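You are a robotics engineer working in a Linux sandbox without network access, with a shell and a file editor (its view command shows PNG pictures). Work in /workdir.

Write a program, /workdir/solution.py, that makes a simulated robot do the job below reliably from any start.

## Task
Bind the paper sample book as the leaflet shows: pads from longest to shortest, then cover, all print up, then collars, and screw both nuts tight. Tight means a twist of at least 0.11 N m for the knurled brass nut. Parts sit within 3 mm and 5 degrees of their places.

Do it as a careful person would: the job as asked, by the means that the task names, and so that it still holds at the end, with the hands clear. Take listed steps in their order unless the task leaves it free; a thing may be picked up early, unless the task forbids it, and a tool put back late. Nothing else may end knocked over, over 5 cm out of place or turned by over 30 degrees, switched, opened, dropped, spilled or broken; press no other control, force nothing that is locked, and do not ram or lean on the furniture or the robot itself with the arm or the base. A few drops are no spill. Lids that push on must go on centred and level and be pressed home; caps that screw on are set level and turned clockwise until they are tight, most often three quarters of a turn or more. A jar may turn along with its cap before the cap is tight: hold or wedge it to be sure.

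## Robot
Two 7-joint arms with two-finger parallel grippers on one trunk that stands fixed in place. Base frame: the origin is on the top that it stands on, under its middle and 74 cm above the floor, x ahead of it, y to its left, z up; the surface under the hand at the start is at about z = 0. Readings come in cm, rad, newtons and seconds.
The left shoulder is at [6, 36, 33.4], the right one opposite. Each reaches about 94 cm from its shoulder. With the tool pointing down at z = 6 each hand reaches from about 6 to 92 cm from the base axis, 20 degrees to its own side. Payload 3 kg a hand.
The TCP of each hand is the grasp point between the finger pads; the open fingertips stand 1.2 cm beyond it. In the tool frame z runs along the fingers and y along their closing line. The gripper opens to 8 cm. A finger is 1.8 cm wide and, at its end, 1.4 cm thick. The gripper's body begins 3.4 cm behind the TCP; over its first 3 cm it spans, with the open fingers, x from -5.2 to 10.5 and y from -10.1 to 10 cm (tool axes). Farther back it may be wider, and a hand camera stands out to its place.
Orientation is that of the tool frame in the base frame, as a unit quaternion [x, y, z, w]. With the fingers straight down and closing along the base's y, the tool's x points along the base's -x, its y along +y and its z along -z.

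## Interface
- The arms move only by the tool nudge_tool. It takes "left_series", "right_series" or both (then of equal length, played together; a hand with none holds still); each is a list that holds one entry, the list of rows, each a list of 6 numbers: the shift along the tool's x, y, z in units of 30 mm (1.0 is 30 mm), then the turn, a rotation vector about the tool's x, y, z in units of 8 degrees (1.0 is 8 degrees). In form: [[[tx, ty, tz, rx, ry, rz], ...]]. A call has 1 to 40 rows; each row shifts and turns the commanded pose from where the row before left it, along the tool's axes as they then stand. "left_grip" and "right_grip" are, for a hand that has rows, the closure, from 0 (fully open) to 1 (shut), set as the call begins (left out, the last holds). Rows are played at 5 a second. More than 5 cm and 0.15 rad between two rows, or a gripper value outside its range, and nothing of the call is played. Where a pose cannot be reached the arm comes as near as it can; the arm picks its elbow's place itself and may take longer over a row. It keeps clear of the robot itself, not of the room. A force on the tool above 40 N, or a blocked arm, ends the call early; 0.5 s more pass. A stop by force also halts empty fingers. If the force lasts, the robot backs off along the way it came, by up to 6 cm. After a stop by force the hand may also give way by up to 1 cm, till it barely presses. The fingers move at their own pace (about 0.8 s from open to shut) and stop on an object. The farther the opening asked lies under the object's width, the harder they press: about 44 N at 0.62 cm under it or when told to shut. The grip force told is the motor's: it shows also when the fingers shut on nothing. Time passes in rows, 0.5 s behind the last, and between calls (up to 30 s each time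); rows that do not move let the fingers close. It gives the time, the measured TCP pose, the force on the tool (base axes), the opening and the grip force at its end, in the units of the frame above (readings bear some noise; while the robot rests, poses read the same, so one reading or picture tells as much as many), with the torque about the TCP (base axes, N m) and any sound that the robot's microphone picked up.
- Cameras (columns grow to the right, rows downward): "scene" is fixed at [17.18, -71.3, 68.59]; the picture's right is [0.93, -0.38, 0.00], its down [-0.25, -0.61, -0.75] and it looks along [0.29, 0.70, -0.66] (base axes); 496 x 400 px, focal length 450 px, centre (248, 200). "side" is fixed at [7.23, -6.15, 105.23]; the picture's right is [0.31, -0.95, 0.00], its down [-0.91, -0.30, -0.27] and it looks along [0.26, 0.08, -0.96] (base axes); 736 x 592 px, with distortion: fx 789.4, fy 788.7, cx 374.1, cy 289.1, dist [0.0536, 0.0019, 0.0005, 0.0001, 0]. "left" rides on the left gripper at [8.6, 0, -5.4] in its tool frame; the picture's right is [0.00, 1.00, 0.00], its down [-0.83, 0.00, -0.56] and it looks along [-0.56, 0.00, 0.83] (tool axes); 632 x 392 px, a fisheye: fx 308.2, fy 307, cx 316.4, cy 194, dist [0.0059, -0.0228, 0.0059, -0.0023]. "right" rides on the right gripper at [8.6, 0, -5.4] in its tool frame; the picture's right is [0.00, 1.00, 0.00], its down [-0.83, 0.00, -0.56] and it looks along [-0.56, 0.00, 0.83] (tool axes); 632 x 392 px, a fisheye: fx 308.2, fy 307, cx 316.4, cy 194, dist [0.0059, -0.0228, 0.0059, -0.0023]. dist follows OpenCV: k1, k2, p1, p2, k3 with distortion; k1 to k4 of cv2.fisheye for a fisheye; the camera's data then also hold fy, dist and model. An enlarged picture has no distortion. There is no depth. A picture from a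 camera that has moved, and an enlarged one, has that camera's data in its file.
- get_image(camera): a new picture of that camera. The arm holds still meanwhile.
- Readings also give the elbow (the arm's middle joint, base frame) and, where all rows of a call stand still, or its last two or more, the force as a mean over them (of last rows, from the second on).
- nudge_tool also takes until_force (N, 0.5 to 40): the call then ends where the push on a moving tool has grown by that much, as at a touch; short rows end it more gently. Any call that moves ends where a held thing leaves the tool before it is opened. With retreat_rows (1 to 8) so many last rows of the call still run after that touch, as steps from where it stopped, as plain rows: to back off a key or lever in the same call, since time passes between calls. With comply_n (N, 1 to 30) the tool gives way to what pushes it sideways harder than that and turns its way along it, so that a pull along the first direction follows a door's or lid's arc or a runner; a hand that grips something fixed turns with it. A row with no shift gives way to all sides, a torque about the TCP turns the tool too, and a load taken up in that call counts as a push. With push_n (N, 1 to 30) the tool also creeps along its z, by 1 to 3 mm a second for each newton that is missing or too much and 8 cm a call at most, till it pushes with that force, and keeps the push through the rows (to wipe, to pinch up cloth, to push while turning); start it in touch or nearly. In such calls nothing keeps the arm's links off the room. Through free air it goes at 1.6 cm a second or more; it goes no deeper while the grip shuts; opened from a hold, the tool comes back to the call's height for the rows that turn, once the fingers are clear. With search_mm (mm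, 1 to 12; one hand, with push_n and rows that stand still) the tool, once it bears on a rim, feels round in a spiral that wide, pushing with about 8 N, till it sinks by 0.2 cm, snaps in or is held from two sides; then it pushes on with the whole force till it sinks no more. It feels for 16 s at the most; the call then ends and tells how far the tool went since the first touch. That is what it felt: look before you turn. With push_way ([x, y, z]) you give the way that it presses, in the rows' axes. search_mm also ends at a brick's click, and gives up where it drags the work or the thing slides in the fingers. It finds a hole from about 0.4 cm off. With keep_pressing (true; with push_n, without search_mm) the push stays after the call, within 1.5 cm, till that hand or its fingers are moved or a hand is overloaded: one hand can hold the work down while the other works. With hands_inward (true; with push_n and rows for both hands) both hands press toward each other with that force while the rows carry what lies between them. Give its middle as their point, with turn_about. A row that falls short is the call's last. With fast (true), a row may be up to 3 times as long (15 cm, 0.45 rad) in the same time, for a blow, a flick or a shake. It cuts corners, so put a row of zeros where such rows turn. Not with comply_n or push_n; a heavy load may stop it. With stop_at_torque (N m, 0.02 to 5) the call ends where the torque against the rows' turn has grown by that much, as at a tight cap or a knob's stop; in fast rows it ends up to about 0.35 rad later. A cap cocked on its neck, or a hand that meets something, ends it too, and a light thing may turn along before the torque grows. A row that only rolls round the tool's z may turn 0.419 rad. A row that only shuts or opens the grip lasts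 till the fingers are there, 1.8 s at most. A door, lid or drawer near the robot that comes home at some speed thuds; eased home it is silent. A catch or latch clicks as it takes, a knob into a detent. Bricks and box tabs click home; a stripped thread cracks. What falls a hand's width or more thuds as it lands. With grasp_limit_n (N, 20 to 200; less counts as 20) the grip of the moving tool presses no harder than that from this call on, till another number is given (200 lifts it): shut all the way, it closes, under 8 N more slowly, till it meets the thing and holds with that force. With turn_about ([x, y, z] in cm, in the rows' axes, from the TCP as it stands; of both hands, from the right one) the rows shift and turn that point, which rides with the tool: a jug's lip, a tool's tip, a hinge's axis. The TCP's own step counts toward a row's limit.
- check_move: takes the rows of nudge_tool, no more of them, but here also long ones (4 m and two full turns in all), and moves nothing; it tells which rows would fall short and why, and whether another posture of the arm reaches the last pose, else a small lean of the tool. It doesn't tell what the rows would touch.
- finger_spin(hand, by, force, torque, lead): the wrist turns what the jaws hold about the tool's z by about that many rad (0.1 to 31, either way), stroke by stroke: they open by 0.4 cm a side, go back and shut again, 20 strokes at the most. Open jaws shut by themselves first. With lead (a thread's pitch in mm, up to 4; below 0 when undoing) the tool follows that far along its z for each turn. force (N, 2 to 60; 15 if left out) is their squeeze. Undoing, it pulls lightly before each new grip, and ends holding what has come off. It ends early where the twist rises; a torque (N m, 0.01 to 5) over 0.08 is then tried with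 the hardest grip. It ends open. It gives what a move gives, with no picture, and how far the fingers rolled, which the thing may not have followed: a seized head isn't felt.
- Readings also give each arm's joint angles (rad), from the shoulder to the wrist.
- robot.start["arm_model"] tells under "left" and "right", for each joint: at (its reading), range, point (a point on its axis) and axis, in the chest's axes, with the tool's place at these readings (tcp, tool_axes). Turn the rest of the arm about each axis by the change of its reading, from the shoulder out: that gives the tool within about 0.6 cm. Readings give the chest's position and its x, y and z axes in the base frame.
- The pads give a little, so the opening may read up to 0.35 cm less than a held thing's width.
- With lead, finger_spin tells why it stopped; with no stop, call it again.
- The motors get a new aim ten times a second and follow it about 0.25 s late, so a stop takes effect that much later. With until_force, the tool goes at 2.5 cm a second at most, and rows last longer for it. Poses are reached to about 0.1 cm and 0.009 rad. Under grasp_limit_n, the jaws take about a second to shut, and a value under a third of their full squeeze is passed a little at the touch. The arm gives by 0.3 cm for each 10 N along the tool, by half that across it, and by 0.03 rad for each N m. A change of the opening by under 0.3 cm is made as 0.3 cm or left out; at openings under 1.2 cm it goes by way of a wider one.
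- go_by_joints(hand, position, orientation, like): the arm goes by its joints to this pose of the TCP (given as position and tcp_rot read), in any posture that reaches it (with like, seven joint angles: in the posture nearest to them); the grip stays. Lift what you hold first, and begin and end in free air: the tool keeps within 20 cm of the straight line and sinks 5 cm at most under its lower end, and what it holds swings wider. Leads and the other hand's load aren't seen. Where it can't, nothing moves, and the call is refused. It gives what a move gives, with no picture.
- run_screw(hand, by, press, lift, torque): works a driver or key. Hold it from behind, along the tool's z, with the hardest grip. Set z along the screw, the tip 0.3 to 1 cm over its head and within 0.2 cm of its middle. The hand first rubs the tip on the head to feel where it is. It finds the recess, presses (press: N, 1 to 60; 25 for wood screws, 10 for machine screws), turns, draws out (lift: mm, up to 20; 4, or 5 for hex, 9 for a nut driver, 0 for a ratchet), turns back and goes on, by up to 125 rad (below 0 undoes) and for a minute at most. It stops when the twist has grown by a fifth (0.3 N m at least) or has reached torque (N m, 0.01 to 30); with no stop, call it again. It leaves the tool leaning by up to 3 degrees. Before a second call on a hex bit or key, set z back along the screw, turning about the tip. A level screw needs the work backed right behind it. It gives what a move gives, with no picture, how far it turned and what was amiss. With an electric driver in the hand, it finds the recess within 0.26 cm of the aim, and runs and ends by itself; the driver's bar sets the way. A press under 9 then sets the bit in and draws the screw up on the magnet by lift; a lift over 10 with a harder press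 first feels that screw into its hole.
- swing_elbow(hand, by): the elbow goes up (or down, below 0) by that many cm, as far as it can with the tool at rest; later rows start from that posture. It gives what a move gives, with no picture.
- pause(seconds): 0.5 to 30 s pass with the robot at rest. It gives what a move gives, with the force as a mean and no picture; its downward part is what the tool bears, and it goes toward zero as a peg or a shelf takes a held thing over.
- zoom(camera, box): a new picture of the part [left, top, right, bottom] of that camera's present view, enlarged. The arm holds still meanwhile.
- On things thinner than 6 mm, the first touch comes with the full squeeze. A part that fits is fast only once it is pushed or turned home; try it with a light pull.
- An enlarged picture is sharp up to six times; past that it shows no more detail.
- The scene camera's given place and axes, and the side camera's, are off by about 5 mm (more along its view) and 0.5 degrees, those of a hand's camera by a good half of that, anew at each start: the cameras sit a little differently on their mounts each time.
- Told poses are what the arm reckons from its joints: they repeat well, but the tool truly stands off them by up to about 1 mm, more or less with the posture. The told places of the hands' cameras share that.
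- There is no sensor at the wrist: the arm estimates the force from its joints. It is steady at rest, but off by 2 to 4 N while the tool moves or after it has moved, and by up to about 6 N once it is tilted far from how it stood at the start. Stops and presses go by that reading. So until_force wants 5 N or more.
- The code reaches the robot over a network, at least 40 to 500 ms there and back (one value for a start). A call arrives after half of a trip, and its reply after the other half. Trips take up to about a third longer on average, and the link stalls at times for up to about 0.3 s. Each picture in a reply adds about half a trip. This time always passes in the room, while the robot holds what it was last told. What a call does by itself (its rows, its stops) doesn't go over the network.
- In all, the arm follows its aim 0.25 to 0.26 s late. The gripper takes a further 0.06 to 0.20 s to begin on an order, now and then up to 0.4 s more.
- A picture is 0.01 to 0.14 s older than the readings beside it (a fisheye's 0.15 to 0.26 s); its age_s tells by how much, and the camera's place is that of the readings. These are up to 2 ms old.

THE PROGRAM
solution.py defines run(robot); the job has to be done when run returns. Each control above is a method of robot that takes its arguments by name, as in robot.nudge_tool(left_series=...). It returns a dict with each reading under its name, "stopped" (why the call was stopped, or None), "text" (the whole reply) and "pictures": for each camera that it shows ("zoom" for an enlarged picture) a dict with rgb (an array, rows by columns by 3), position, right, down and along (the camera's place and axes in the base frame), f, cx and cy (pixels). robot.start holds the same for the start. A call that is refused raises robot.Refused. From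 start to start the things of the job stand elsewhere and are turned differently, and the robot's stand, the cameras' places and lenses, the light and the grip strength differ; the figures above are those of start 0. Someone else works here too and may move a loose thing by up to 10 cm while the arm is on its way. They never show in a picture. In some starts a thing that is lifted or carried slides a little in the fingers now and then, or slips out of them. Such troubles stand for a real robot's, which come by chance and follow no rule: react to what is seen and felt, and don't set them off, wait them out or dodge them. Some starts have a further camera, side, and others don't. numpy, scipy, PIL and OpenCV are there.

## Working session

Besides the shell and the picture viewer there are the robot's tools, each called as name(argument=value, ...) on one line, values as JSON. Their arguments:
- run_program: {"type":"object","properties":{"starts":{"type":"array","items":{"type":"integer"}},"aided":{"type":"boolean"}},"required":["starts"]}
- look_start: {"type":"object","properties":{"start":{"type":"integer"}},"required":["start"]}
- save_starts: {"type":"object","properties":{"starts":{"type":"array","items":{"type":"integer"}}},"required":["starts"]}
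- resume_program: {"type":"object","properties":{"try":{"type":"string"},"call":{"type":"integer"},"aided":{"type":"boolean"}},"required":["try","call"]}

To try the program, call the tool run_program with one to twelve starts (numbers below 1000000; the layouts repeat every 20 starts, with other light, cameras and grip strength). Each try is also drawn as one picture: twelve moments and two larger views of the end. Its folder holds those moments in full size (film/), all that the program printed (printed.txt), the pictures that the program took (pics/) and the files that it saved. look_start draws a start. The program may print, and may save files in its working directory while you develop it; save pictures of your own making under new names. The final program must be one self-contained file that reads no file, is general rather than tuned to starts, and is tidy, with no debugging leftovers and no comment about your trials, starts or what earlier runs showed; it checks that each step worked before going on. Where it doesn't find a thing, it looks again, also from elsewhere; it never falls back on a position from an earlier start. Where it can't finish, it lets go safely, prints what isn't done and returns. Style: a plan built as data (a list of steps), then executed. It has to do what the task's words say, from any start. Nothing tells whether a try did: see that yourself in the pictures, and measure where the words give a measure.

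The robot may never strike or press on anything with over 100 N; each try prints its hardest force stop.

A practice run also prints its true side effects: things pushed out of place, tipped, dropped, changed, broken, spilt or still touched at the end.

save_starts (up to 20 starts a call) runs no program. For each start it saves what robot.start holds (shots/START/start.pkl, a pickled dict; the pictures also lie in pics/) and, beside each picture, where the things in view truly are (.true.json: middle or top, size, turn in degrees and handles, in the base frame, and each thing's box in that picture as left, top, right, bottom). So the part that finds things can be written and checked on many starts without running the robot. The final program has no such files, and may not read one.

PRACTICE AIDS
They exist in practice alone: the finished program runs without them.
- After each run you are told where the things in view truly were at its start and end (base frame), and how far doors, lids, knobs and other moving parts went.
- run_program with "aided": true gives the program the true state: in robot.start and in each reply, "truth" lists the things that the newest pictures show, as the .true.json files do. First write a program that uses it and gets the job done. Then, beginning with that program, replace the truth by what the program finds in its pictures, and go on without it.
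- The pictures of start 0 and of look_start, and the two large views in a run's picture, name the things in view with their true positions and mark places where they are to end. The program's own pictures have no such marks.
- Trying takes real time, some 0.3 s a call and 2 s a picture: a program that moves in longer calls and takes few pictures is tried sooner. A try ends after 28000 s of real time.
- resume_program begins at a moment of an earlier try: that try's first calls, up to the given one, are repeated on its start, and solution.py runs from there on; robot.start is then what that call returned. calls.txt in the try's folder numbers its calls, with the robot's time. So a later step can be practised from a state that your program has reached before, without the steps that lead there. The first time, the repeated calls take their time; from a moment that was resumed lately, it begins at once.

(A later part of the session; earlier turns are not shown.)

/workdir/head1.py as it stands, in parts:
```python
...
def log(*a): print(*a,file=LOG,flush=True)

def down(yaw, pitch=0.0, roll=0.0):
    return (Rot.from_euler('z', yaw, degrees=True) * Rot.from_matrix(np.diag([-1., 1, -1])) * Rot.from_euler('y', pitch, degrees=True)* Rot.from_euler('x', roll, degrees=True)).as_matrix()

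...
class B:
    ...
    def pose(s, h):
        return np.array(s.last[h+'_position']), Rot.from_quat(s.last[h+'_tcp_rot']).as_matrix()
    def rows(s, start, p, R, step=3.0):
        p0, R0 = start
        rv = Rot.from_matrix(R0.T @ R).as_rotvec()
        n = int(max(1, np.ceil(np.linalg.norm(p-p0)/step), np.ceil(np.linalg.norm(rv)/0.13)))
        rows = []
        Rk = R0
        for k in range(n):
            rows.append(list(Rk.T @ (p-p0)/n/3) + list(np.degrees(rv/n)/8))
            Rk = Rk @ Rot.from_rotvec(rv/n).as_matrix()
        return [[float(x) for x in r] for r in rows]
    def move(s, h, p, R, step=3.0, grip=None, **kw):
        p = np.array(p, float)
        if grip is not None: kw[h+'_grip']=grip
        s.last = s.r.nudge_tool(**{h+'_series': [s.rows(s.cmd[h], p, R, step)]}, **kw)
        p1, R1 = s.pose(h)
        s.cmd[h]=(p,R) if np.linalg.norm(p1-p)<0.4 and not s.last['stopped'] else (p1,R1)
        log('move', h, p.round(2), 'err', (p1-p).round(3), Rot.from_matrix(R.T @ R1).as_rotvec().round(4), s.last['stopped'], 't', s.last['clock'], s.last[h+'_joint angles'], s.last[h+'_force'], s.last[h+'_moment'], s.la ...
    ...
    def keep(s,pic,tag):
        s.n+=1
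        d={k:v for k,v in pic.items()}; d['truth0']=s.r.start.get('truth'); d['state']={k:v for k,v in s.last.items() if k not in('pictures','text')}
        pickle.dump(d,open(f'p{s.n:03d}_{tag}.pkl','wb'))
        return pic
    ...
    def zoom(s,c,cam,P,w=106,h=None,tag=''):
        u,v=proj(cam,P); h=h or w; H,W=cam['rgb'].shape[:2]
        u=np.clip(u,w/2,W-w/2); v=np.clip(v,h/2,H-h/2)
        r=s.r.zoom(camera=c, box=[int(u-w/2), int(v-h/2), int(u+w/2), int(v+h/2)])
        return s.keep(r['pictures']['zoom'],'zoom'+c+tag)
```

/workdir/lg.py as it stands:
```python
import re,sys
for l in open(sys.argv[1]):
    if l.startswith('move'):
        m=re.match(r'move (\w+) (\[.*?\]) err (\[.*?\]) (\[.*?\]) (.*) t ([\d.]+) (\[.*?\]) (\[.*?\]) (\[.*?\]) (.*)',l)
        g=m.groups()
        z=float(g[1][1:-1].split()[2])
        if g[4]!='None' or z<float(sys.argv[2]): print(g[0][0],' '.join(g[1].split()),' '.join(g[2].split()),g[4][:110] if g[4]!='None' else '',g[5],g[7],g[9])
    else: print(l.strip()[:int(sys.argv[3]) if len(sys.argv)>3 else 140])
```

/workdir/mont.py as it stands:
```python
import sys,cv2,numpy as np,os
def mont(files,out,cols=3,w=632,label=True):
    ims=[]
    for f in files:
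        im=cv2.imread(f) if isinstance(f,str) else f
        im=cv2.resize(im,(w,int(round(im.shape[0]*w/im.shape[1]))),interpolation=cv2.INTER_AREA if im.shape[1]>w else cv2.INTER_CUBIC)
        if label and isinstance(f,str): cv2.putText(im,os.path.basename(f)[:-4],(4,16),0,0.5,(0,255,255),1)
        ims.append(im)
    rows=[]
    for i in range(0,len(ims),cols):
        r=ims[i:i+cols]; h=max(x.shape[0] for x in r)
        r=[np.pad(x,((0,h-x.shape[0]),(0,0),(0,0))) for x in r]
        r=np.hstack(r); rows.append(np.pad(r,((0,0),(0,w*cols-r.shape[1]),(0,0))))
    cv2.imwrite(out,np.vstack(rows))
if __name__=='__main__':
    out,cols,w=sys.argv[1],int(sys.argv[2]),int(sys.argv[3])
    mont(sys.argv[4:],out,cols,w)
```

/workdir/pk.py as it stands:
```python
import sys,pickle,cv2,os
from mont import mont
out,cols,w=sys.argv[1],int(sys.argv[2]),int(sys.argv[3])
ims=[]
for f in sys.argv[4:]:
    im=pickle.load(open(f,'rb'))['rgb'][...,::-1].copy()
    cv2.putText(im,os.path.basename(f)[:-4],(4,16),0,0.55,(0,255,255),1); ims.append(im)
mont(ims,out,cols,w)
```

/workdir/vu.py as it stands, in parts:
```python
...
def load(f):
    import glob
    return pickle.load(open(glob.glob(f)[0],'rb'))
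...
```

View /workdir/v/m.png

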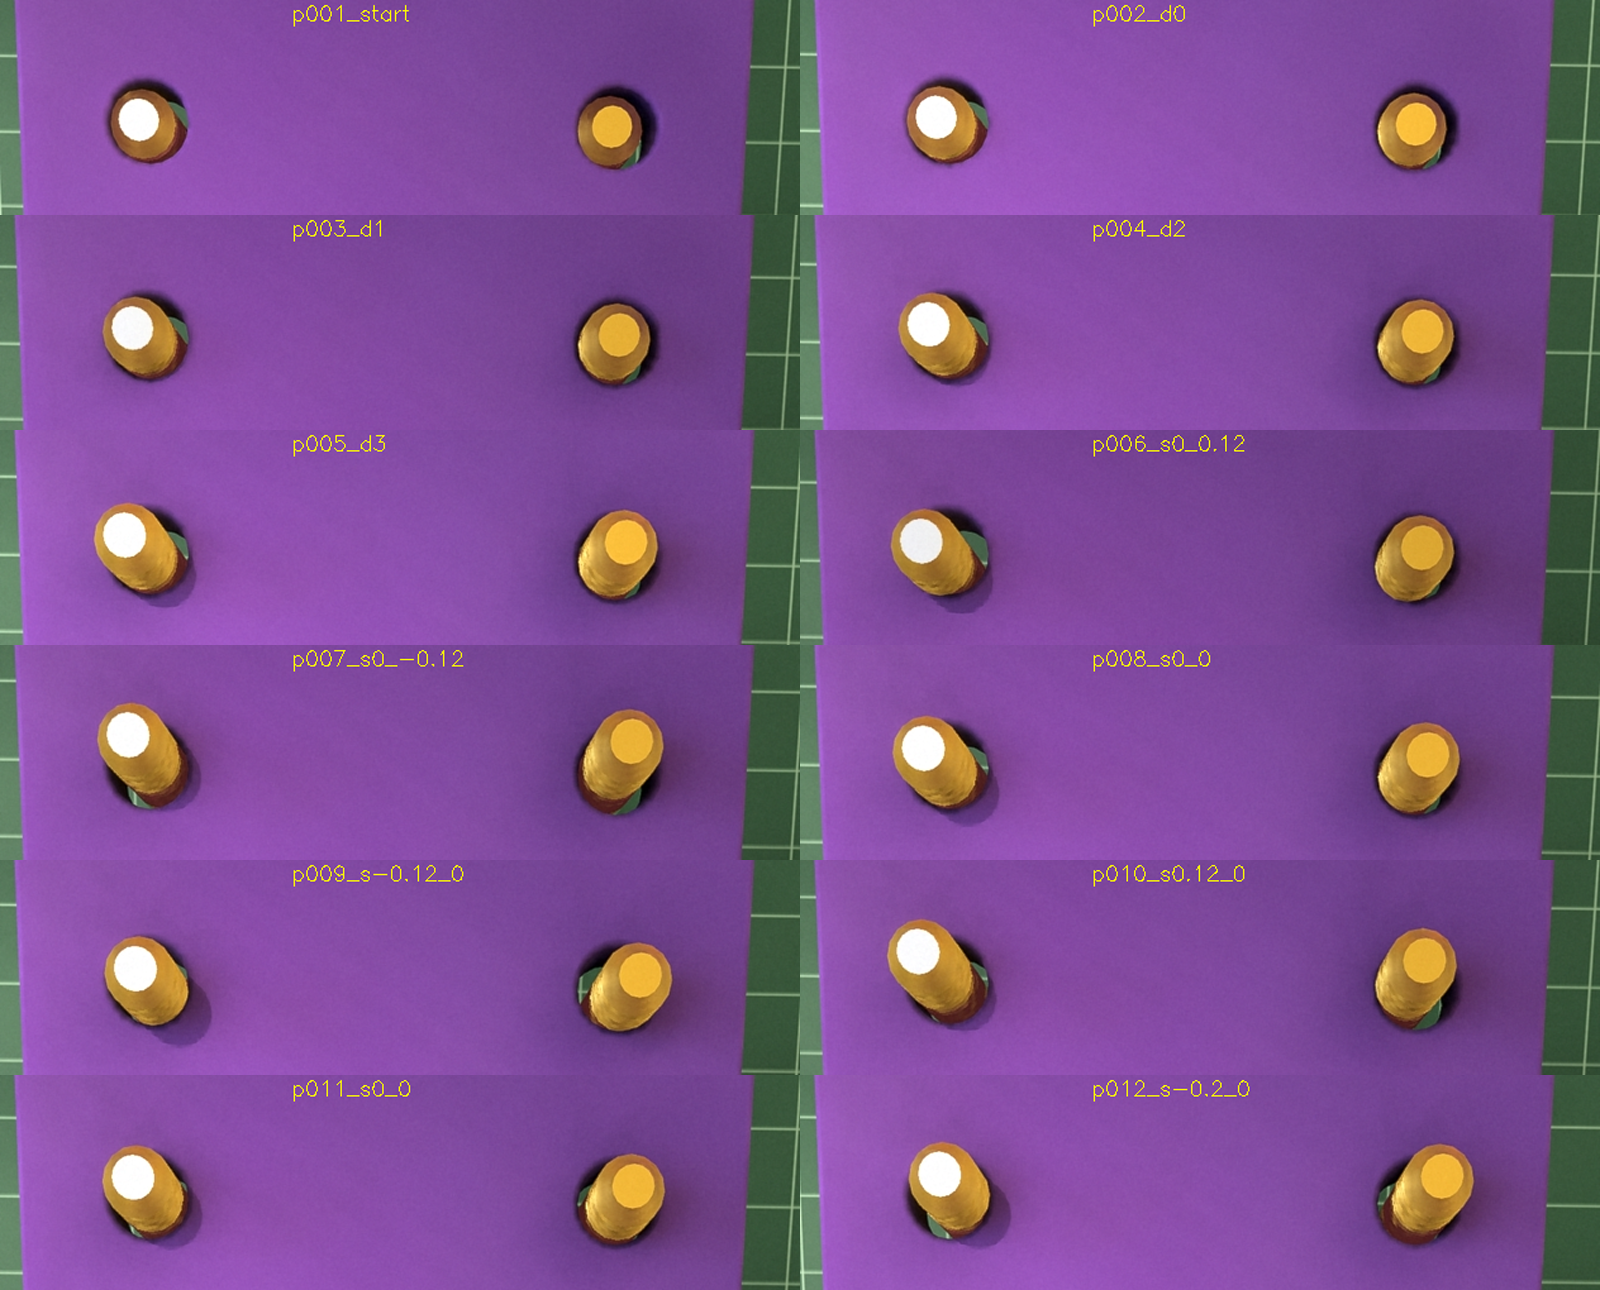

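```bash
cd /workdir && python3 - <<'EOF'
from vu import *
from mont import mont
ims=[]
for n in ('001','002'):
    d=load(f'runs/013_start0/p{n}*'); print(d['state']['left_position'],d['state']['left_force'],d['state']['left_moment'],[(t['centre'],t['yaw']) for t in d['state']['truth'][:2]])
    ims.append(d['rgb'][10:130,200:432,::-1].copy())
ims+= [cv2.imread('runs/013_start0/film/'+f)[110:320,120:340] for f in sorted(__import__('os').listdir('runs/013_start0/film'))[-2:]]
mont(ims,'v/m.png',2,700)
EOF
```

```text
[29.56, 3.26, 7.91] [0.6, 0.2, -1.2] [-0.07, 0.09, 0.1] [([29.5, 2.0, 3.9], -90.0), ([29.6, 2.2, 7.2], -90.0)]
[29.55, 3.19, 7.11] [1.1, 0.6, 0.1] [0.23, -0.01, 0.08] [([29.5, 1.9, 3.9], -90.0), ([29.6, 2.2, 6.3], -90.0)]
```

View /workdir/v/m.png

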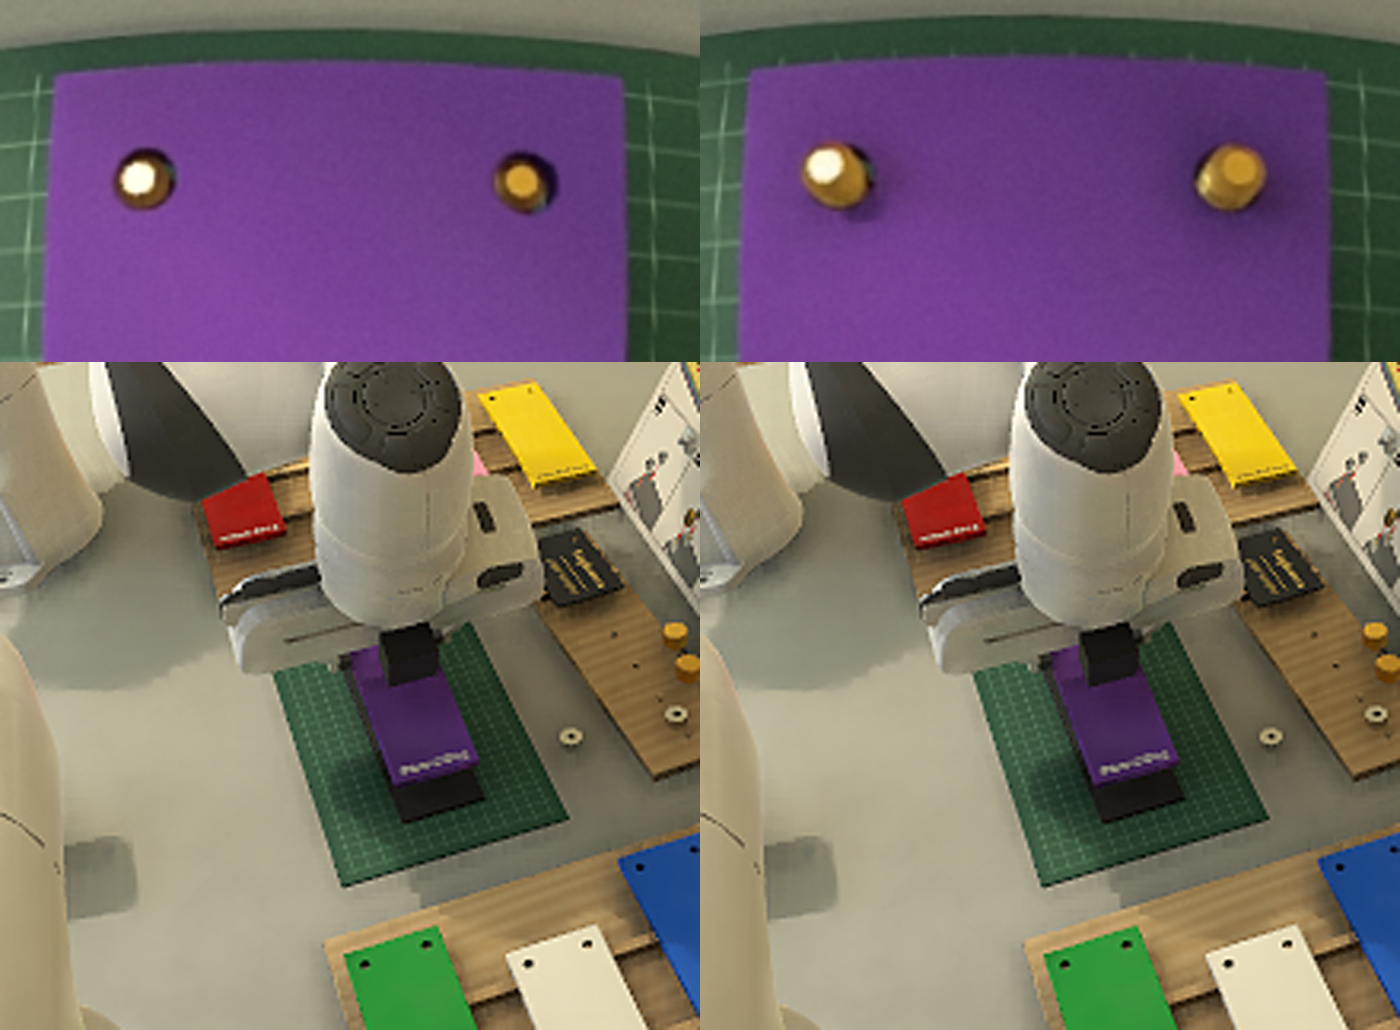

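```bash
cd /workdir && cat head1.py > solution.py && cat >> solution.py <<'EOF'
def edge(b):
    r=b.r.zoom(camera='left',box=[196,30,436,110]); im=b.keep(r['pictures']['zoom'],'z')['rgb'].astype(float)
    m=(im[420,:,2]-im[420,:,1])>15
    return int(m.sum()),[ (t['centre'],t['yaw']) for t in r['truth'] if t['name'][:4] in('back','purp')]
def path(b,pts,R,**kw):
    rows=[]; a=b.cmd['left']
    for p in pts:
        rows+=b.rows(a,p,R); a=(p,R)
    b.last=b.r.nudge_tool(left_series=[rows],**kw); b.cmd['left']=a
def run(robot):
    b=B(robot); L=down(-90,25)
    p=b.cmd['left'][0]*[1,1,0]+[-0.05,-0.05,7.55]; b.cmd['left']=(b.cmd['left'][0],L)
    e0=edge(b)[0]; log(e0)
    for rep in range(2):
      for dx,dy in [(0,0.1),(0.1,0),(-0.1,0),(0.1,0.1),(0,-0.1),(0,0.1),(-0.1,0.1),(0.15,0),(-0.15,0),(0,0)]:
        q=p+[dx,dy,0]
        b.move('left',q,L)
        pts=[q+[0,0.13*np.sin(k*np.pi/4),-0.018*k] for k in range(1,33)]+[q-[0,0,0.7],q-[0,0,0.9]]
        path(b,pts,L)
        e=edge(b); log('trial',dx,dy,e,b.last['stopped'] and 'STOP',b.last['left_force'],b.last['left_moment'])
        if abs(e[0]-e0)>20: return
        b.move('left',q,L,step=0.4)
EOF
```

```text
(no output)
```

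resume_program(try="013_start0", call=14, aided=true)

```text
start 0: the program ran to its end; ended at 212 s after 81 calls; force stops 0; side effects: pad purple is still touched; picture: runs/015_start0/film.png
truly, at the start (base frame, cm): back board with posts middle [29.5, 2.0, 3.9], turned -90.0 degrees; purple paper pad middle [32.2, 30.5, 1.9], turned -90.0 degrees; blue paper pad middle [40.8, -26.5, 1.9], turned -90.0 degrees; green paper pad middle [23.6, -26.5, 1.9], turned -90.0 degrees; yellow paper pad middle [49.4, 30.5, 1.9], turned -90.0 degrees; orange paper pad middle [49.4, -26.5, 1.9], turned -90.0 degrees; red paper pad middle [23.6, 30.5, 1.9], turned -90.0 degrees; pink paper pad middle [40.8, 30.5, 1.9], turned -90.0 degrees; white paper pad middle [32.2, -26.5, 1.9], turned -90.0 degrees; front cover middle [45.5, 11.7, 1.8], turned -86.0 degrees; steel collar middle [46.7, -6.5, 1.2], turned -113.0 degrees; steel collar middle [39.5, -5.0, 0.4], turned 124.0 degrees; knurled brass nut middle [49.3, -2.6, 1.5], turned -127.0 degrees; knurled brass nut middle [49.9, 1.1, 1.5], turned 22.0 degrees; sample book leaflet middle [62.6, 2.0, 13.3], turned -90.0 degrees; left pad board middle [36.5, 30.5, 0.8], turned -90.0 degrees
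truly, at the end (base frame, cm): back board with posts middle [29.5, 2.4, 3.9], turned -90.0 degrees; purple paper pad middle [29.5, 2.6, 6.9], turned -90.0 degrees; blue paper pad middle [40.8, -26.5, 1.9], turned -90.0 degrees; green paper pad middle [23.6, -26.5, 1.9], turned -90.0 degrees; yellow paper pad middle [49.4, 30.5, 1.9], turned -90.0 degrees; orange paper pad middle [49.4, -26.5, 1.9], turned -90.0 degrees; red paper pad middle [23.6, 30.5, 1.9], turned -90.0 degrees; pink paper pad middle [40.8, 30.5, 1.9], turned -90.0 degrees; white paper pad middle [32.2, -26.5, 1.9], turned -90.0 degrees; front cover middle [45.5, 11.7, 1.8], turned -86.0 degrees; steel collar middle [46.7, -6.5, 1.2], turned -113.0 degrees; steel collar middle [39.5, -5.0, 0.4], turned 124.0 degrees; knurled brass nut middle [49.3, -2.6, 1.5], turned -127.0 degrees; knurled brass nut middle [49.9, 1.1, 1.5], turned 22.0 degrees; green work mat middle [29.5, 2.0, 0.2], turned -90.0 degrees; cover board middle [46.1, 3.2, 0.8], turned -86.0 degrees
```

```bash
cd /workdir && python3 lg.py runs/015_start0/log.txt 0 200
```

```text
461
trial 0 0.1 (461, [([29.5, 2.1, 3.9], -90.0), ([29.5, 2.3, 5.9], -90.0)]) None [0.9, 0.2, -1.6] [0.05, 0.05, 0.03]
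trial 0.1 0 (462, [([29.6, 2.1, 3.9], -90.0), ([29.6, 2.3, 5.8], -90.0)]) None [-0.6, 0.5, -2.0] [-0.03, -0.02, 0.01]
trial -0.1 0 (463, [([29.4, 2.2, 3.9], -90.0), ([29.4, 2.5, 5.9], -90.0)]) None [-0.1, -0.5, -2.4] [0.01, 0.02, 0.05]
trial 0.1 0.1 (463, [([29.6, 2.4, 3.9], -90.0), ([29.6, 2.6, 5.9], -90.0)]) None [0.6, 1.4, -1.4] [-0.11, 0.04, 0.06]
trial 0 -0.1 (464, [([29.5, 1.9, 3.9], -90.0), ([29.5, 2.1, 6.0], -90.0)]) None [1.1, 0.2, -2.0] [0.05, 0.05, 0.0]
trial 0 0.1 (465, [([29.5, 2.2, 3.9], -90.0), ([29.5, 2.4, 5.9], -90.0)]) None [0.7, -0.4, -1.3] [-0.06, 0.08, 0.02]
trial -0.1 0.1 (465, [([29.4, 2.3, 3.9], -90.0), ([29.4, 2.5, 6.0], -90.0)]) None [-0.4, 0.3, -3.1] [0.01, 0.05, 0.07]
trial 0.15 0 (465, [([29.6, 2.3, 3.9], -90.0), ([29.7, 2.5, 6.0], -90.0)]) None [0.6, -0.2, -2.4] [0.16, 0.03, 0.13]
trial -0.15 0 (465, [([29.4, 2.0, 3.9], -90.0), ([29.4, 2.2, 5.9], -90.0)]) None [0.8, -0.2, -1.5] [0.06, 0.02, 0.16]
trial 0 0 (465, [([29.5, 2.1, 3.9], -90.0), ([29.5, 2.3, 5.9], -90.0)]) None [0.0, 0.0, -1.8] [0.08, 0.08, 0.02]
trial 0 0.1 (464, [([29.5, 2.3, 3.9], -90.0), ([29.5, 2.5, 5.9], -90.0)]) None [0.0, 0.0, -0.3] [0.02, 0.06, 0.01]
trial 0.1 0 (466, [([29.6, 2.3, 3.9], -90.0), ([29.6, 2.5, 5.9], -90.0)]) None [0.8, -1.6, -2.2] [0.17, 0.13, 0.06]
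trial -0.1 0 (466, [([29.5, 2.0, 3.9], -90.0), ([29.4, 2.2, 5.9], -90.0)]) None [1.1, -0.5, -2.3] [0.05, 0.14, 0.09]
trial 0.1 0.1 (466, [([29.6, 2.2, 3.9], -90.0), ([29.6, 2.4, 5.9], -90.0)]) None [0.2, 0.0, -2.7] [-0.02, 0.05, 0.14]
trial 0 -0.1 (466, [([29.5, 2.1, 3.9], -90.0), ([29.6, 2.3, 5.9], -90.0)]) None [-0.1, 0.4, -1.9] [-0.02, 0.05, 0.08]
trial 0 0.1 (466, [([29.5, 2.4, 3.9], -90.0), ([29.6, 2.6, 5.9], -90.0)]) None [0.5, 0.0, 0.3] [-0.06, 0.09, 0.02]
trial -0.1 0.1 (467, [([29.4, 2.1, 3.9], -90.0), ([29.4, 2.3, 5.9], -90.0)]) None [-0.6, 0.2, -3.6] [0.13, -0.03, 0.12]
trial 0.15 0 (467, [([29.6, 2.1, 3.9], -90.0), ([29.6, 2.3, 5.9], -90.0)]) None [0.8, 0.7, -1.4] [-0.18, -0.04, 0.13]
trial -0.15 0 (467, [([29.3, 2.2, 3.9], -90.0), ([29.3, 2.5, 6.0], -90.0)]) None [-0.7, 0.1, -2.2] [0.06, -0.09, 0.07]
trial 0 0 (467, [([29.5, 2.3, 3.9], -90.0), ([29.5, 2.6, 6.0], -90.0)]) None [-0.8, 0.2, -0.9] [-0.13, -0.03, 0.09]
```

```bash
cd /workdir && grep ^move runs/015_start0/log.txt | head -14 | cut -c1-190; python3 - <<'EOF'
from vu import *
import glob
for f in sorted(glob.glob('runs/015_start0/p0*.pkl'))[:9]:
    d=load(f); print(d['state']['left_position'],d['state']['left_tcp_rot'],d['position'])
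EOF
```

```text
move left [29.52  3.29  7.55] err [-0.04  0.01  0.02] [ 0.0006  0.0001 -0.0028] None t 22.4 [0.576, 0.307, 0.424, 2.433, -0.469, 0.867, -0.176] [0.6, 0.3, -0.5] [-0.13, 0.06, 0.09] 5.54 33.0
move left [29.52  3.29  7.55] err [ 0.    0.08 -0.03] [ 0.0009 -0.0002 -0.0041] None t 31.1 [0.574, 0.305, 0.424, 2.435, -0.469, 0.866, -0.176] [0.1, -0.1, -2.7] [-0.02, 0.03, 0.04] 5.54 32.
move left [29.62  3.19  7.55] err [-0.01  0.16 -0.04] [ 0.0009 -0.0002 -0.0041] None t 31.9 [0.574, 0.309, 0.422, 2.431, -0.469, 0.867, -0.176] [-0.3, -0.7, -3.5] [0.08, -0.06, 0.01] 5.54 32
move left [29.62  3.19  7.55] err [ 0.01  0.21 -0.06] [ 0.0009 -0.0002 -0.0041] None t 40.6 [0.572, 0.307, 0.422, 2.433, -0.471, 0.866, -0.178] [2.4, 0.5, -4.1] [0.06, 0.21, 0.11] 5.54 33.4 
move left [29.42  3.19  7.55] err [-0.04  0.2   0.02] [ 0.0006  0.0001 -0.0028] None t 41.4 [0.574, 0.304, 0.426, 2.438, -0.468, 0.867, -0.176] [1.3, 0.6, -2.8] [0.05, 0.21, 0.11] 5.54 32.8 
move left [29.42  3.19  7.55] err [-0.02  0.37 -0.03] [ 0.0009 -0.0002 -0.0041] None t 50.3 [0.572, 0.302, 0.426, 2.442, -0.469, 0.864, -0.176] [-0.4, 0.0, -3.9] [0.14, 0.1, -0.02] 5.54 32.6
move left [29.62  3.29  7.55] err [-0.07  0.33 -0.04] [ 0.0009 -0.0002 -0.0041] None t 51.1 [0.571, 0.302, 0.424, 2.44, -0.469, 0.864, -0.178] [0.4, -0.5, -4.0] [0.12, 0.06, 0.03] 5.54 32.4 
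move left [29.62  3.29  7.55] err [ 0.    0.44 -0.04] [ 0.0009 -0.0002 -0.0041] None t 59.8 [0.569, 0.3, 0.422, 2.443, -0.471, 0.862, -0.18] [0.6, 2.2, -2.3] [-0.17, 0.1, -0.02] 5.54 32.7 
move left [29.52  3.09  7.55] err [-0.06  0.01  0.05] [-0.0037 -0.0002  0.0035] None t 60.6 [0.576, 0.309, 0.428, 2.428, -0.473, 0.871, -0.178] [-0.6, 0.8, -3.3] [0.02, -0.03, 0.01] 5.54 32.
move left [29.52  3.09  7.55] err [-0.03  0.09  0.08] [-0.0037 -0.0002  0.0035] None t 69.3 [0.574, 0.307, 0.428, 2.431, -0.471, 0.871, -0.18] [0.3, -0.3, -3.9] [0.2, 0.09, -0.04] 5.54 32.9 
move left [29.52  3.29  7.55] err [-0.04  0.09  0.03] [-0.0037 -0.0002  0.0035] None t 70.0 [0.572, 0.304, 0.426, 2.436, -0.473, 0.867, -0.182] [0.6, -0.3, -3.5] [0.06, 0.07, 0.07] 5.54 32.4
move left [29.52  3.29  7.55] err [-0.01  0.19  0.06] [-0.0037 -0.0002  0.0035] None t 78.8 [0.571, 0.302, 0.426, 2.44, -0.473, 0.866, -0.182] [0.9, 0.4, -3.5] [0.02, 0.18, -0.06] 5.54 32.7 
move left [29.42  3.29  7.55] err [0.08 0.18 0.04] [-0.0006  0.0001  0.0028] None t 79.5 [0.571, 0.302, 0.426, 2.44, -0.473, 0.866, -0.182] [0.9, 0.4, -3.4] [0.03, 0.18, -0.05] 5.54 32.1 
move left [29.42  3.29  7.55] err [0.01 0.34 0.08] [-0.0037 -0.0002  0.0035] None t 88.2 [0.571, 0.298, 0.428, 2.445, -0.471, 0.864, -0.182] [1.0, 0.5, -3.5] [-0.05, 0.06, 0.14] 5.54 32.5 
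[29.57, 3.24, 7.91] [0.689, 0.692, 0.153, -0.153] [29.39  8.85 16.5 ]
[29.52, 3.34, 6.64] [0.689, 0.692, 0.153, -0.153] [29.36  8.94 15.19]
[29.62, 3.38, 6.6] [0.689, 0.692, 0.153, -0.153] [29.49  8.94 15.19]
[29.44, 3.49, 6.66] [0.689, 0.692, 0.153, -0.153] [29.28  9.09 15.22]
[29.62, 3.67, 6.68] [0.689, 0.692, 0.153, -0.153] [29.47  9.26 15.24]
[29.5, 3.16, 6.71] [0.691, 0.689, 0.153, -0.153] [29.41  8.71 15.3 ]
[29.49, 3.46, 6.71] [0.692, 0.689, 0.154, -0.152] [29.4   9.03 15.28]
[29.41, 3.58, 6.74] [0.692, 0.689, 0.154, -0.152] [29.32  9.16 15.33]
[29.68, 3.57, 6.73] [0.692, 0.689, 0.154, -0.152] [29.6   9.15 15.32]
```

```bash
cd /workdir && python3 - <<'EOF'
import numpy as np
from kin import down
L=down(-90,25); q=np.zeros(3)
pts=np.array([q]+[q+[0,0.13*np.sin(k*np.pi/4),-0.018*k] for k in range(1,33)]+[q-[0,0,0.7],q-[0,0,0.9]])
rows=np.diff(pts,axis=0)@L/3
for nd in (2,3): print(nd,(np.round(rows,nd).sum(0)*3)@L.T)
for th in (0.01,0.02,0.03,0.04,0.05,0.06):
    r=rows.copy(); r[np.abs(r*3)<th]=0; print(th,(r.sum(0)*3)@L.T)
print((rows[:8]*3).round(3))
EOF
```

```text
2 [-1.93595140e-17  1.93696076e-01 -7.70312813e-01]
3 [ 1.57165947e-17 -3.88390205e-03 -8.78996539e-01]
0.01 [ 1.55221814e-17 -7.50154769e-04 -8.98391288e-01]
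0.02 [ 1.55221814e-17 -7.50154769e-04 -8.98391288e-01]
0.03 [ 3.98612884e-17 -1.19608659e-01 -1.15273440e+00]
0.04 [ 5.42520895e-17 -2.29168904e-01 -9.17781695e-01]
0.05 [ 4.80454505e-19  7.61901979e-02 -7.75390407e-01]
0.06 [ 1.66139157e-17 -6.28156443e-02 -3.53291416e-01]
[[ 0.076  0.     0.055]
 [ 0.027  0.     0.032]
 [-0.042 -0.     0.   ]
 [-0.091 -0.    -0.023]
 [-0.091 -0.    -0.023]
 [-0.042 -0.     0.   ]
 [ 0.027  0.     0.032]
 [ 0.076  0.     0.055]]
```

```bash
cd /workdir && cat head1.py > solution.py && cat >> solution.py <<'EOF'
def run(robot):
    b=B(robot)
    b.move('left',[40,20,25],down(0))
    for row in ([0.004,0,0,0,0,0],[0,0,0.014,0,0,0],[0.0165,0,0,0,0,0],[0,-0.0349,0.0251,0,0,0],[0,0,0,0,0,0.004],[0,0,0,0,0,0.014],[0,0,0,0,0,-0.0349]):
        p0,R0=b.pose('left')
        b.last=robot.nudge_tool(left_series=[[row]*40]); p1,R1=b.pose('left')
        log(row,(R0.T@(p1-p0)/3/40).round(4),(np.degrees(Rot.from_matrix(R0.T@R1).as_rotvec())/8/40).round(4))
    for k in range(4):
        p0,R0=b.pose('left')
        rows=[[0.03*(np.sin(k*np.pi/4)-np.sin((k-1)*np.pi/4))*1.5,0,0.0,0,0,0] for k in range(1,33)]
        b.last=robot.nudge_tool(left_series=[rows]); p1,R1=b.pose('left')
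        log('zig',(R0.T@(p1-p0)).round(3))
    log(b.last['text'])
EOF
```

```text
(no output)
```

resume_program(try="013_start0", call=1, aided=true)

```text
start 0: the program ran to its end; ended at 93 s after 12 calls; force stops 0; side effects: none; picture: runs/016_start0/film.png
truly, at the start (base frame, cm): back board with posts middle [29.5, 2.0, 3.9], turned -90.0 degrees; purple paper pad middle [32.2, 30.5, 1.9], turned -90.0 degrees; blue paper pad middle [40.8, -26.5, 1.9], turned -90.0 degrees; green paper pad middle [23.6, -26.5, 1.9], turned -90.0 degrees; yellow paper pad middle [49.4, 30.5, 1.9], turned -90.0 degrees; orange paper pad middle [49.4, -26.5, 1.9], turned -90.0 degrees; red paper pad middle [23.6, 30.5, 1.9], turned -90.0 degrees; pink paper pad middle [40.8, 30.5, 1.9], turned -90.0 degrees; white paper pad middle [32.2, -26.5, 1.9], turned -90.0 degrees; front cover middle [45.5, 11.7, 1.8], turned -86.0 degrees; steel collar middle [46.7, -6.5, 1.2], turned -113.0 degrees; steel collar middle [39.5, -5.0, 0.4], turned 124.0 degrees; knurled brass nut middle [49.3, -2.6, 1.5], turned -127.0 degrees; knurled brass nut middle [49.9, 1.1, 1.5], turned 22.0 degrees; sample book leaflet middle [62.6, 2.0, 13.3], turned -90.0 degrees; left pad board middle [36.5, 30.5, 0.8], turned -90.0 degrees
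truly, at the end (base frame, cm): back board with posts middle [29.5, 2.0, 3.9], turned -90.0 degrees; purple paper pad middle [32.2, 30.5, 1.9], turned -90.0 degrees; blue paper pad middle [40.8, -26.5, 1.9], turned -90.0 degrees; green paper pad middle [23.6, -26.5, 1.9], turned -90.0 degrees; yellow paper pad middle [49.4, 30.5, 1.9], turned -90.0 degrees; orange paper pad middle [49.4, -26.5, 1.9], turned -90.0 degrees; red paper pad middle [23.6, 30.5, 1.9], turned -90.0 degrees; pink paper pad middle [40.8, 30.5, 1.9], turned -90.0 degrees; white paper pad middle [32.2, -26.5, 1.9], turned -90.0 degrees; front cover middle [45.5, 11.7, 1.8], turned -86.0 degrees; steel collar middle [46.7, -6.5, 1.2], turned -113.0 degrees; steel collar middle [39.5, -5.0, 0.4], turned 124.0 degrees; knurled brass nut middle [49.3, -2.6, 1.5], turned -127.0 degrees; knurled brass nut middle [49.9, 1.1, 1.5], turned 22.0 degrees; left pad board middle [36.5, 30.5, 0.8], turned -90.0 degrees; cover board middle [46.1, 3.2, 0.8], turned -86.0 degrees
```

```bash
cd /workdir && cut -c1-900 runs/016_start0/log.txt
```

```text
move left [40. 20. 25.] err [-0.06  0.04  0.03] [ 0.002  0.    -0.004] None t 4.4 [0.264, -0.421, 0.182, 2.728, 0.103, 0.831, 0.365] [-0.3, 0.6, -0.3] [-0.02, -0.05, -0.05] 8.0 0.1 
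[0.004, 0, 0, 0, 0, 0] [ 0.0026  0.0002 -0.    ] [ 0.0004  0.0007 -0.    ]
[0, 0, 0.014, 0, 0, 0] [ 0.0002 -0.0002  0.0128] [0. 0. 0.]
[0.0165, 0, 0, 0, 0, 0] [0.0171 0.0002 0.0006] [ 0.     -0.0004  0.    ]
[0, -0.0349, 0.0251, 0, 0, 0] [ 0.0003 -0.0336  0.0266] [-0.      0.0004 -0.    ]
[0, 0, 0, 0, 0, 0.004] [-0.      0.0001  0.0001] [-0.     0.     0.005]
[0, 0, 0, 0, 0, 0.014] [-0.0003 -0.0004  0.0003] [-0.      0.      0.0122]
[0, 0, 0, 0, 0, -0.0349] [0.0001 0.0002 0.0002] [ 0.0001 -0.0001 -0.0344]
zig [-0.063  0.024 -0.01 ]
zig [-0.001  0.01  -0.03 ]
zig [-0.    0.    0.01]
zig [ 0.053 -0.025  0.01 ]
clock: 92.5
left_position: [37.56, 15.99, 20.21]
left_tcp_rot: [-0.05, 0.999, -0.002, -0.002]
left_force: [-1.6, 0.5, -1.0]
left_moment: [-0.01, -0.13, 0.05]
left_opening: 8.0
left_gripper_force: 0.1
left_joint angles: [0.3, -0.316, 0.286, 2.78, 0.15, 0.672, 0.553]
left_elbow: [3.1, 34.49, 65.89]
right_position: [45.01, -47.96, 45.0]
right_tcp_rot: [0.0, 1.0, -0.002, 0.0]
right_force: [-0.3, -1.3, -3.1]
right_moment: [0.08, 0.07, -0.01]
right_opening: 8.0
right_gripper_force: 0.0
right_joint angles: [-0.063, -0.49, -0.188, 2.25, -0.093, 1.375, -0.211]
right_elbow: [-1.79, -37.12, 65.1]
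left joints allow a turn about the tool's z of: [5.061, -2.094]
chest position: [0.01, -0.01, 33.39]
chest axes: [[1.0, 0.0, 0.0], [0.0, 1.0, 0.0], [0.0, 0.0, 1.0]]
```

```bash
cd /workdir
python3 - <<'EOF'
s=open('head1.py').read()
old=s[s.index("        rows = []\n        Rk = R0"):s.index("    def move(s")]
new='''        rows = []
        Rk = R0; pk=np.array(p0,float)
        for k in range(1,n+1):
            t=np.round(Rk.T@(p0+(p-p0)*k/n-pk),2); r=np.round(Rot.from_matrix(Rk.T@R0@Rot.from_rotvec(rv*k/n).as_matrix()).as_rotvec(),3)
            rows.append(list(t/3) + list(np.degrees(r)/8))
            pk=pk+Rk@t; Rk = Rk @ Rot.from_rotvec(r).as_matrix()
        s.end=(pk,Rk)
        return [[float(x) for x in r] for r in rows]
'''
s=s.replace(old,new).replace("s.cmd[h]=(p,R) if np","s.cmd[h]=s.end if np")
s+='''    def path(s,h,pts,R,**kw):
        rows=[]; a=s.cmd[h]
        for p in pts:
            rows+=s.rows(a,np.array(p,float),R); a=s.end
        s.last=s.r.nudge_tool(**{h+'_series':[rows]},**kw); s.cmd[h]=a
def settle(b,h,p,R,off=(0,0,0),tol=0.04):
    for i in range(6):
        pp,RR=b.pose(h); e=np.array(p)-(pp+RR@np.array(off,float))
        if np.hypot(*e[:2])<tol: break
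        b.move(h,b.cmd[h][0]+e*[0.7,0.7,0.5],R)
    log('settled',i,e.round(3))
'''
open('head1.py','w').write(s)
s=open('runs/013_start0/solution.py').read()
s=s[s.index('def pick('):]
s=s.replace("q=b.cmd['left'][0]-[0,0,1.05]","q=b.cmd['left'][0]-[0,0,1.35]").replace("path(b,[q+[0,0.13*np.sin(k*np.pi/4),-0.015*k] for k in range(1,33)]+[q-[0,0,0.6],q-[0,0,0.9]],L)","b.path('left',[q+[0,0.13*np.sin(k*np.pi/4),-0.018*k] for k in range(1,33)]+[q-[0,0,0.7],q-[0,0,0.9]],L)")
s=s.replace("        p=q.copy(); p[2]=zs+1.2+0.15+(0.3 if pitch else 0)","        p=q.copy(); p[2]=zs+1.2+0.2+(0.3 if pitch else 0)")
s=s.replace("[q-[0,0,0.7],q-[0,0,0.9]]","[q-[0,0,0.7]]").replace("gz=zb-0.35+1.2+","gz=zb-(0.35 if th>0.4 else 0.2)+1.2+")
open('solution.py','w').write(open('head1.py').read()+s)
EOF
```

```text
(no output)
```

run_program(starts=[0], aided=true)

```text
start 0: the program ran to its end; ended at 244 s after 149 calls; force stops 0; side effects: pad pink is still touched; picture: runs/017_start0/film.png
truly, at the start (base frame, cm): back board with posts middle [29.5, 2.0, 3.9], turned -90.0 degrees; purple paper pad middle [32.2, 30.5, 1.9], turned -90.0 degrees; blue paper pad middle [40.8, -26.5, 1.9], turned -90.0 degrees; green paper pad middle [23.6, -26.5, 1.9], turned -90.0 degrees; yellow paper pad middle [49.4, 30.5, 1.9], turned -90.0 degrees; orange paper pad middle [49.4, -26.5, 1.9], turned -90.0 degrees; red paper pad middle [23.6, 30.5, 1.9], turned -90.0 degrees; pink paper pad middle [40.8, 30.5, 1.9], turned -90.0 degrees; white paper pad middle [32.2, -26.5, 1.9], turned -90.0 degrees; front cover middle [45.5, 11.7, 1.8], turned -86.0 degrees; steel collar middle [46.7, -6.5, 1.2], turned -113.0 degrees; steel collar middle [39.5, -5.0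, 0.4], turned 124.0 degrees; knurled brass nut middle [49.3, -2.6, 1.5], turned -127.0 degrees; knurled brass nut middle [49.9, 1.1, 1.5], turned 22.0 degrees; sample book leaflet middle [62.6, 2.0, 13.3], turned -90.0 degrees; left pad board middle [36.5, 30.5, 0.8], turned -90.0 degrees
truly, at the end (base frame, cm): back board with posts middle [29.5, 1.7, 3.9], turned -90.0 degrees; purple paper pad middle [29.5, 1.9, 1.0], turned -90.0 degrees; blue paper pad middle [29.6, 2.5, 1.6], turned -90.0 degrees; green paper pad middle [29.5, 3.3, 2.2], turned -90.0 degrees; yellow paper pad middle [29.6, 4.0, 2.8], turned -90.0 degrees; orange paper pad middle [29.6, 4.7, 3.4], turned -90.0 degrees; red paper pad middle [29.6, 5.4, 4.0], turned -89.0 degrees; pink paper pad middle [29.5, 5.8, 6.3], turned -90.0 degrees; white paper pad middle [32.2, -26.5, 1.9], turned -90.0 degrees; front cover middle [45.5, 11.7, 1.8], turned -86.0 degrees; steel collar middle [46.7, -6.5, 1.2], turned -113.0 degrees; steel collar middle [39.5, -5.0, 0.4], turned 124.0 degrees; knurled brass nut middle [49.3, -2.6, 1.5], turned -127.0 degrees; knurled brass nut middle [49.9, 1.1, 1.5], turned 22.0 degrees; green work mat middle [29.5, 2.0, 0.2], turned -90.0 degrees; cover board middle [46.1, 3.2, 0.8], turned -86.0 degrees
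```

```bash
cd /workdir && python3 lg.py runs/017_start0/log.txt 0 110;  python3 pk.py v/m.png 6 316 runs/017_start0/p0*.pkl
```

```text
===== purple
settled 2 [ 0.023 -0.031 -0.051]
{'name': 'back board with posts', 'centre': [29.5, 2.0, 3.9], 'size': [20.0, 5.6, 7.2], 'yaw': -90.0, 'tilt': 
===== blue
settled 0 [-0.018  0.029 -0.03 ]
{'name': 'back board with posts', 'centre': [29.5, 1.9, 3.9], 'size': [20.0, 5.6, 7.2], 'yaw': -90.0, 'tilt': 
===== green
settled 2 [-0.029  0.009 -0.039]
{'name': 'back board with posts', 'centre': [29.5, 1.8, 3.9], 'size': [20.0, 5.6, 7.2], 'yaw': -90.0, 'tilt': 
===== yellow
settled 1 [-0.011 -0.035 -0.019]
{'name': 'back board with posts', 'centre': [29.5, 1.8, 3.9], 'size': [20.0, 5.6, 7.2], 'yaw': -90.0, 'tilt': 
===== orange
settled 0 [ 0.01   0.006 -0.081]
{'name': 'back board with posts', 'centre': [29.5, 1.7, 3.9], 'size': [20.0, 5.6, 7.2], 'yaw': -90.0, 'tilt': 
===== red
settled 0 [ 0.03   0.015 -0.007]
{'name': 'back board with posts', 'centre': [29.5, 1.7, 3.9], 'size': [20.0, 5.6, 7.2], 'yaw': -90.0, 'tilt': 
===== pink
settled 1 [-0.011  0.03  -0.03 ]
l [29.48 7.08 7.41] [-0.027 0.026 0.853] stopped in row 5 (left hand): the force on the tool changed by as much as was asked; the commanded pose now li 235.1 [-0.9, 2.0, -1.0] 5.5 33.2 
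l [29.48 7.08 5.7 ] [ 0.063 -0.134 1.38 ] stopped in row 2 (left hand): the force on the tool changed by as much as was asked; the commanded pose now li 243.5 [0.7, -0.2, 0.5] 5.54 33.9 
```

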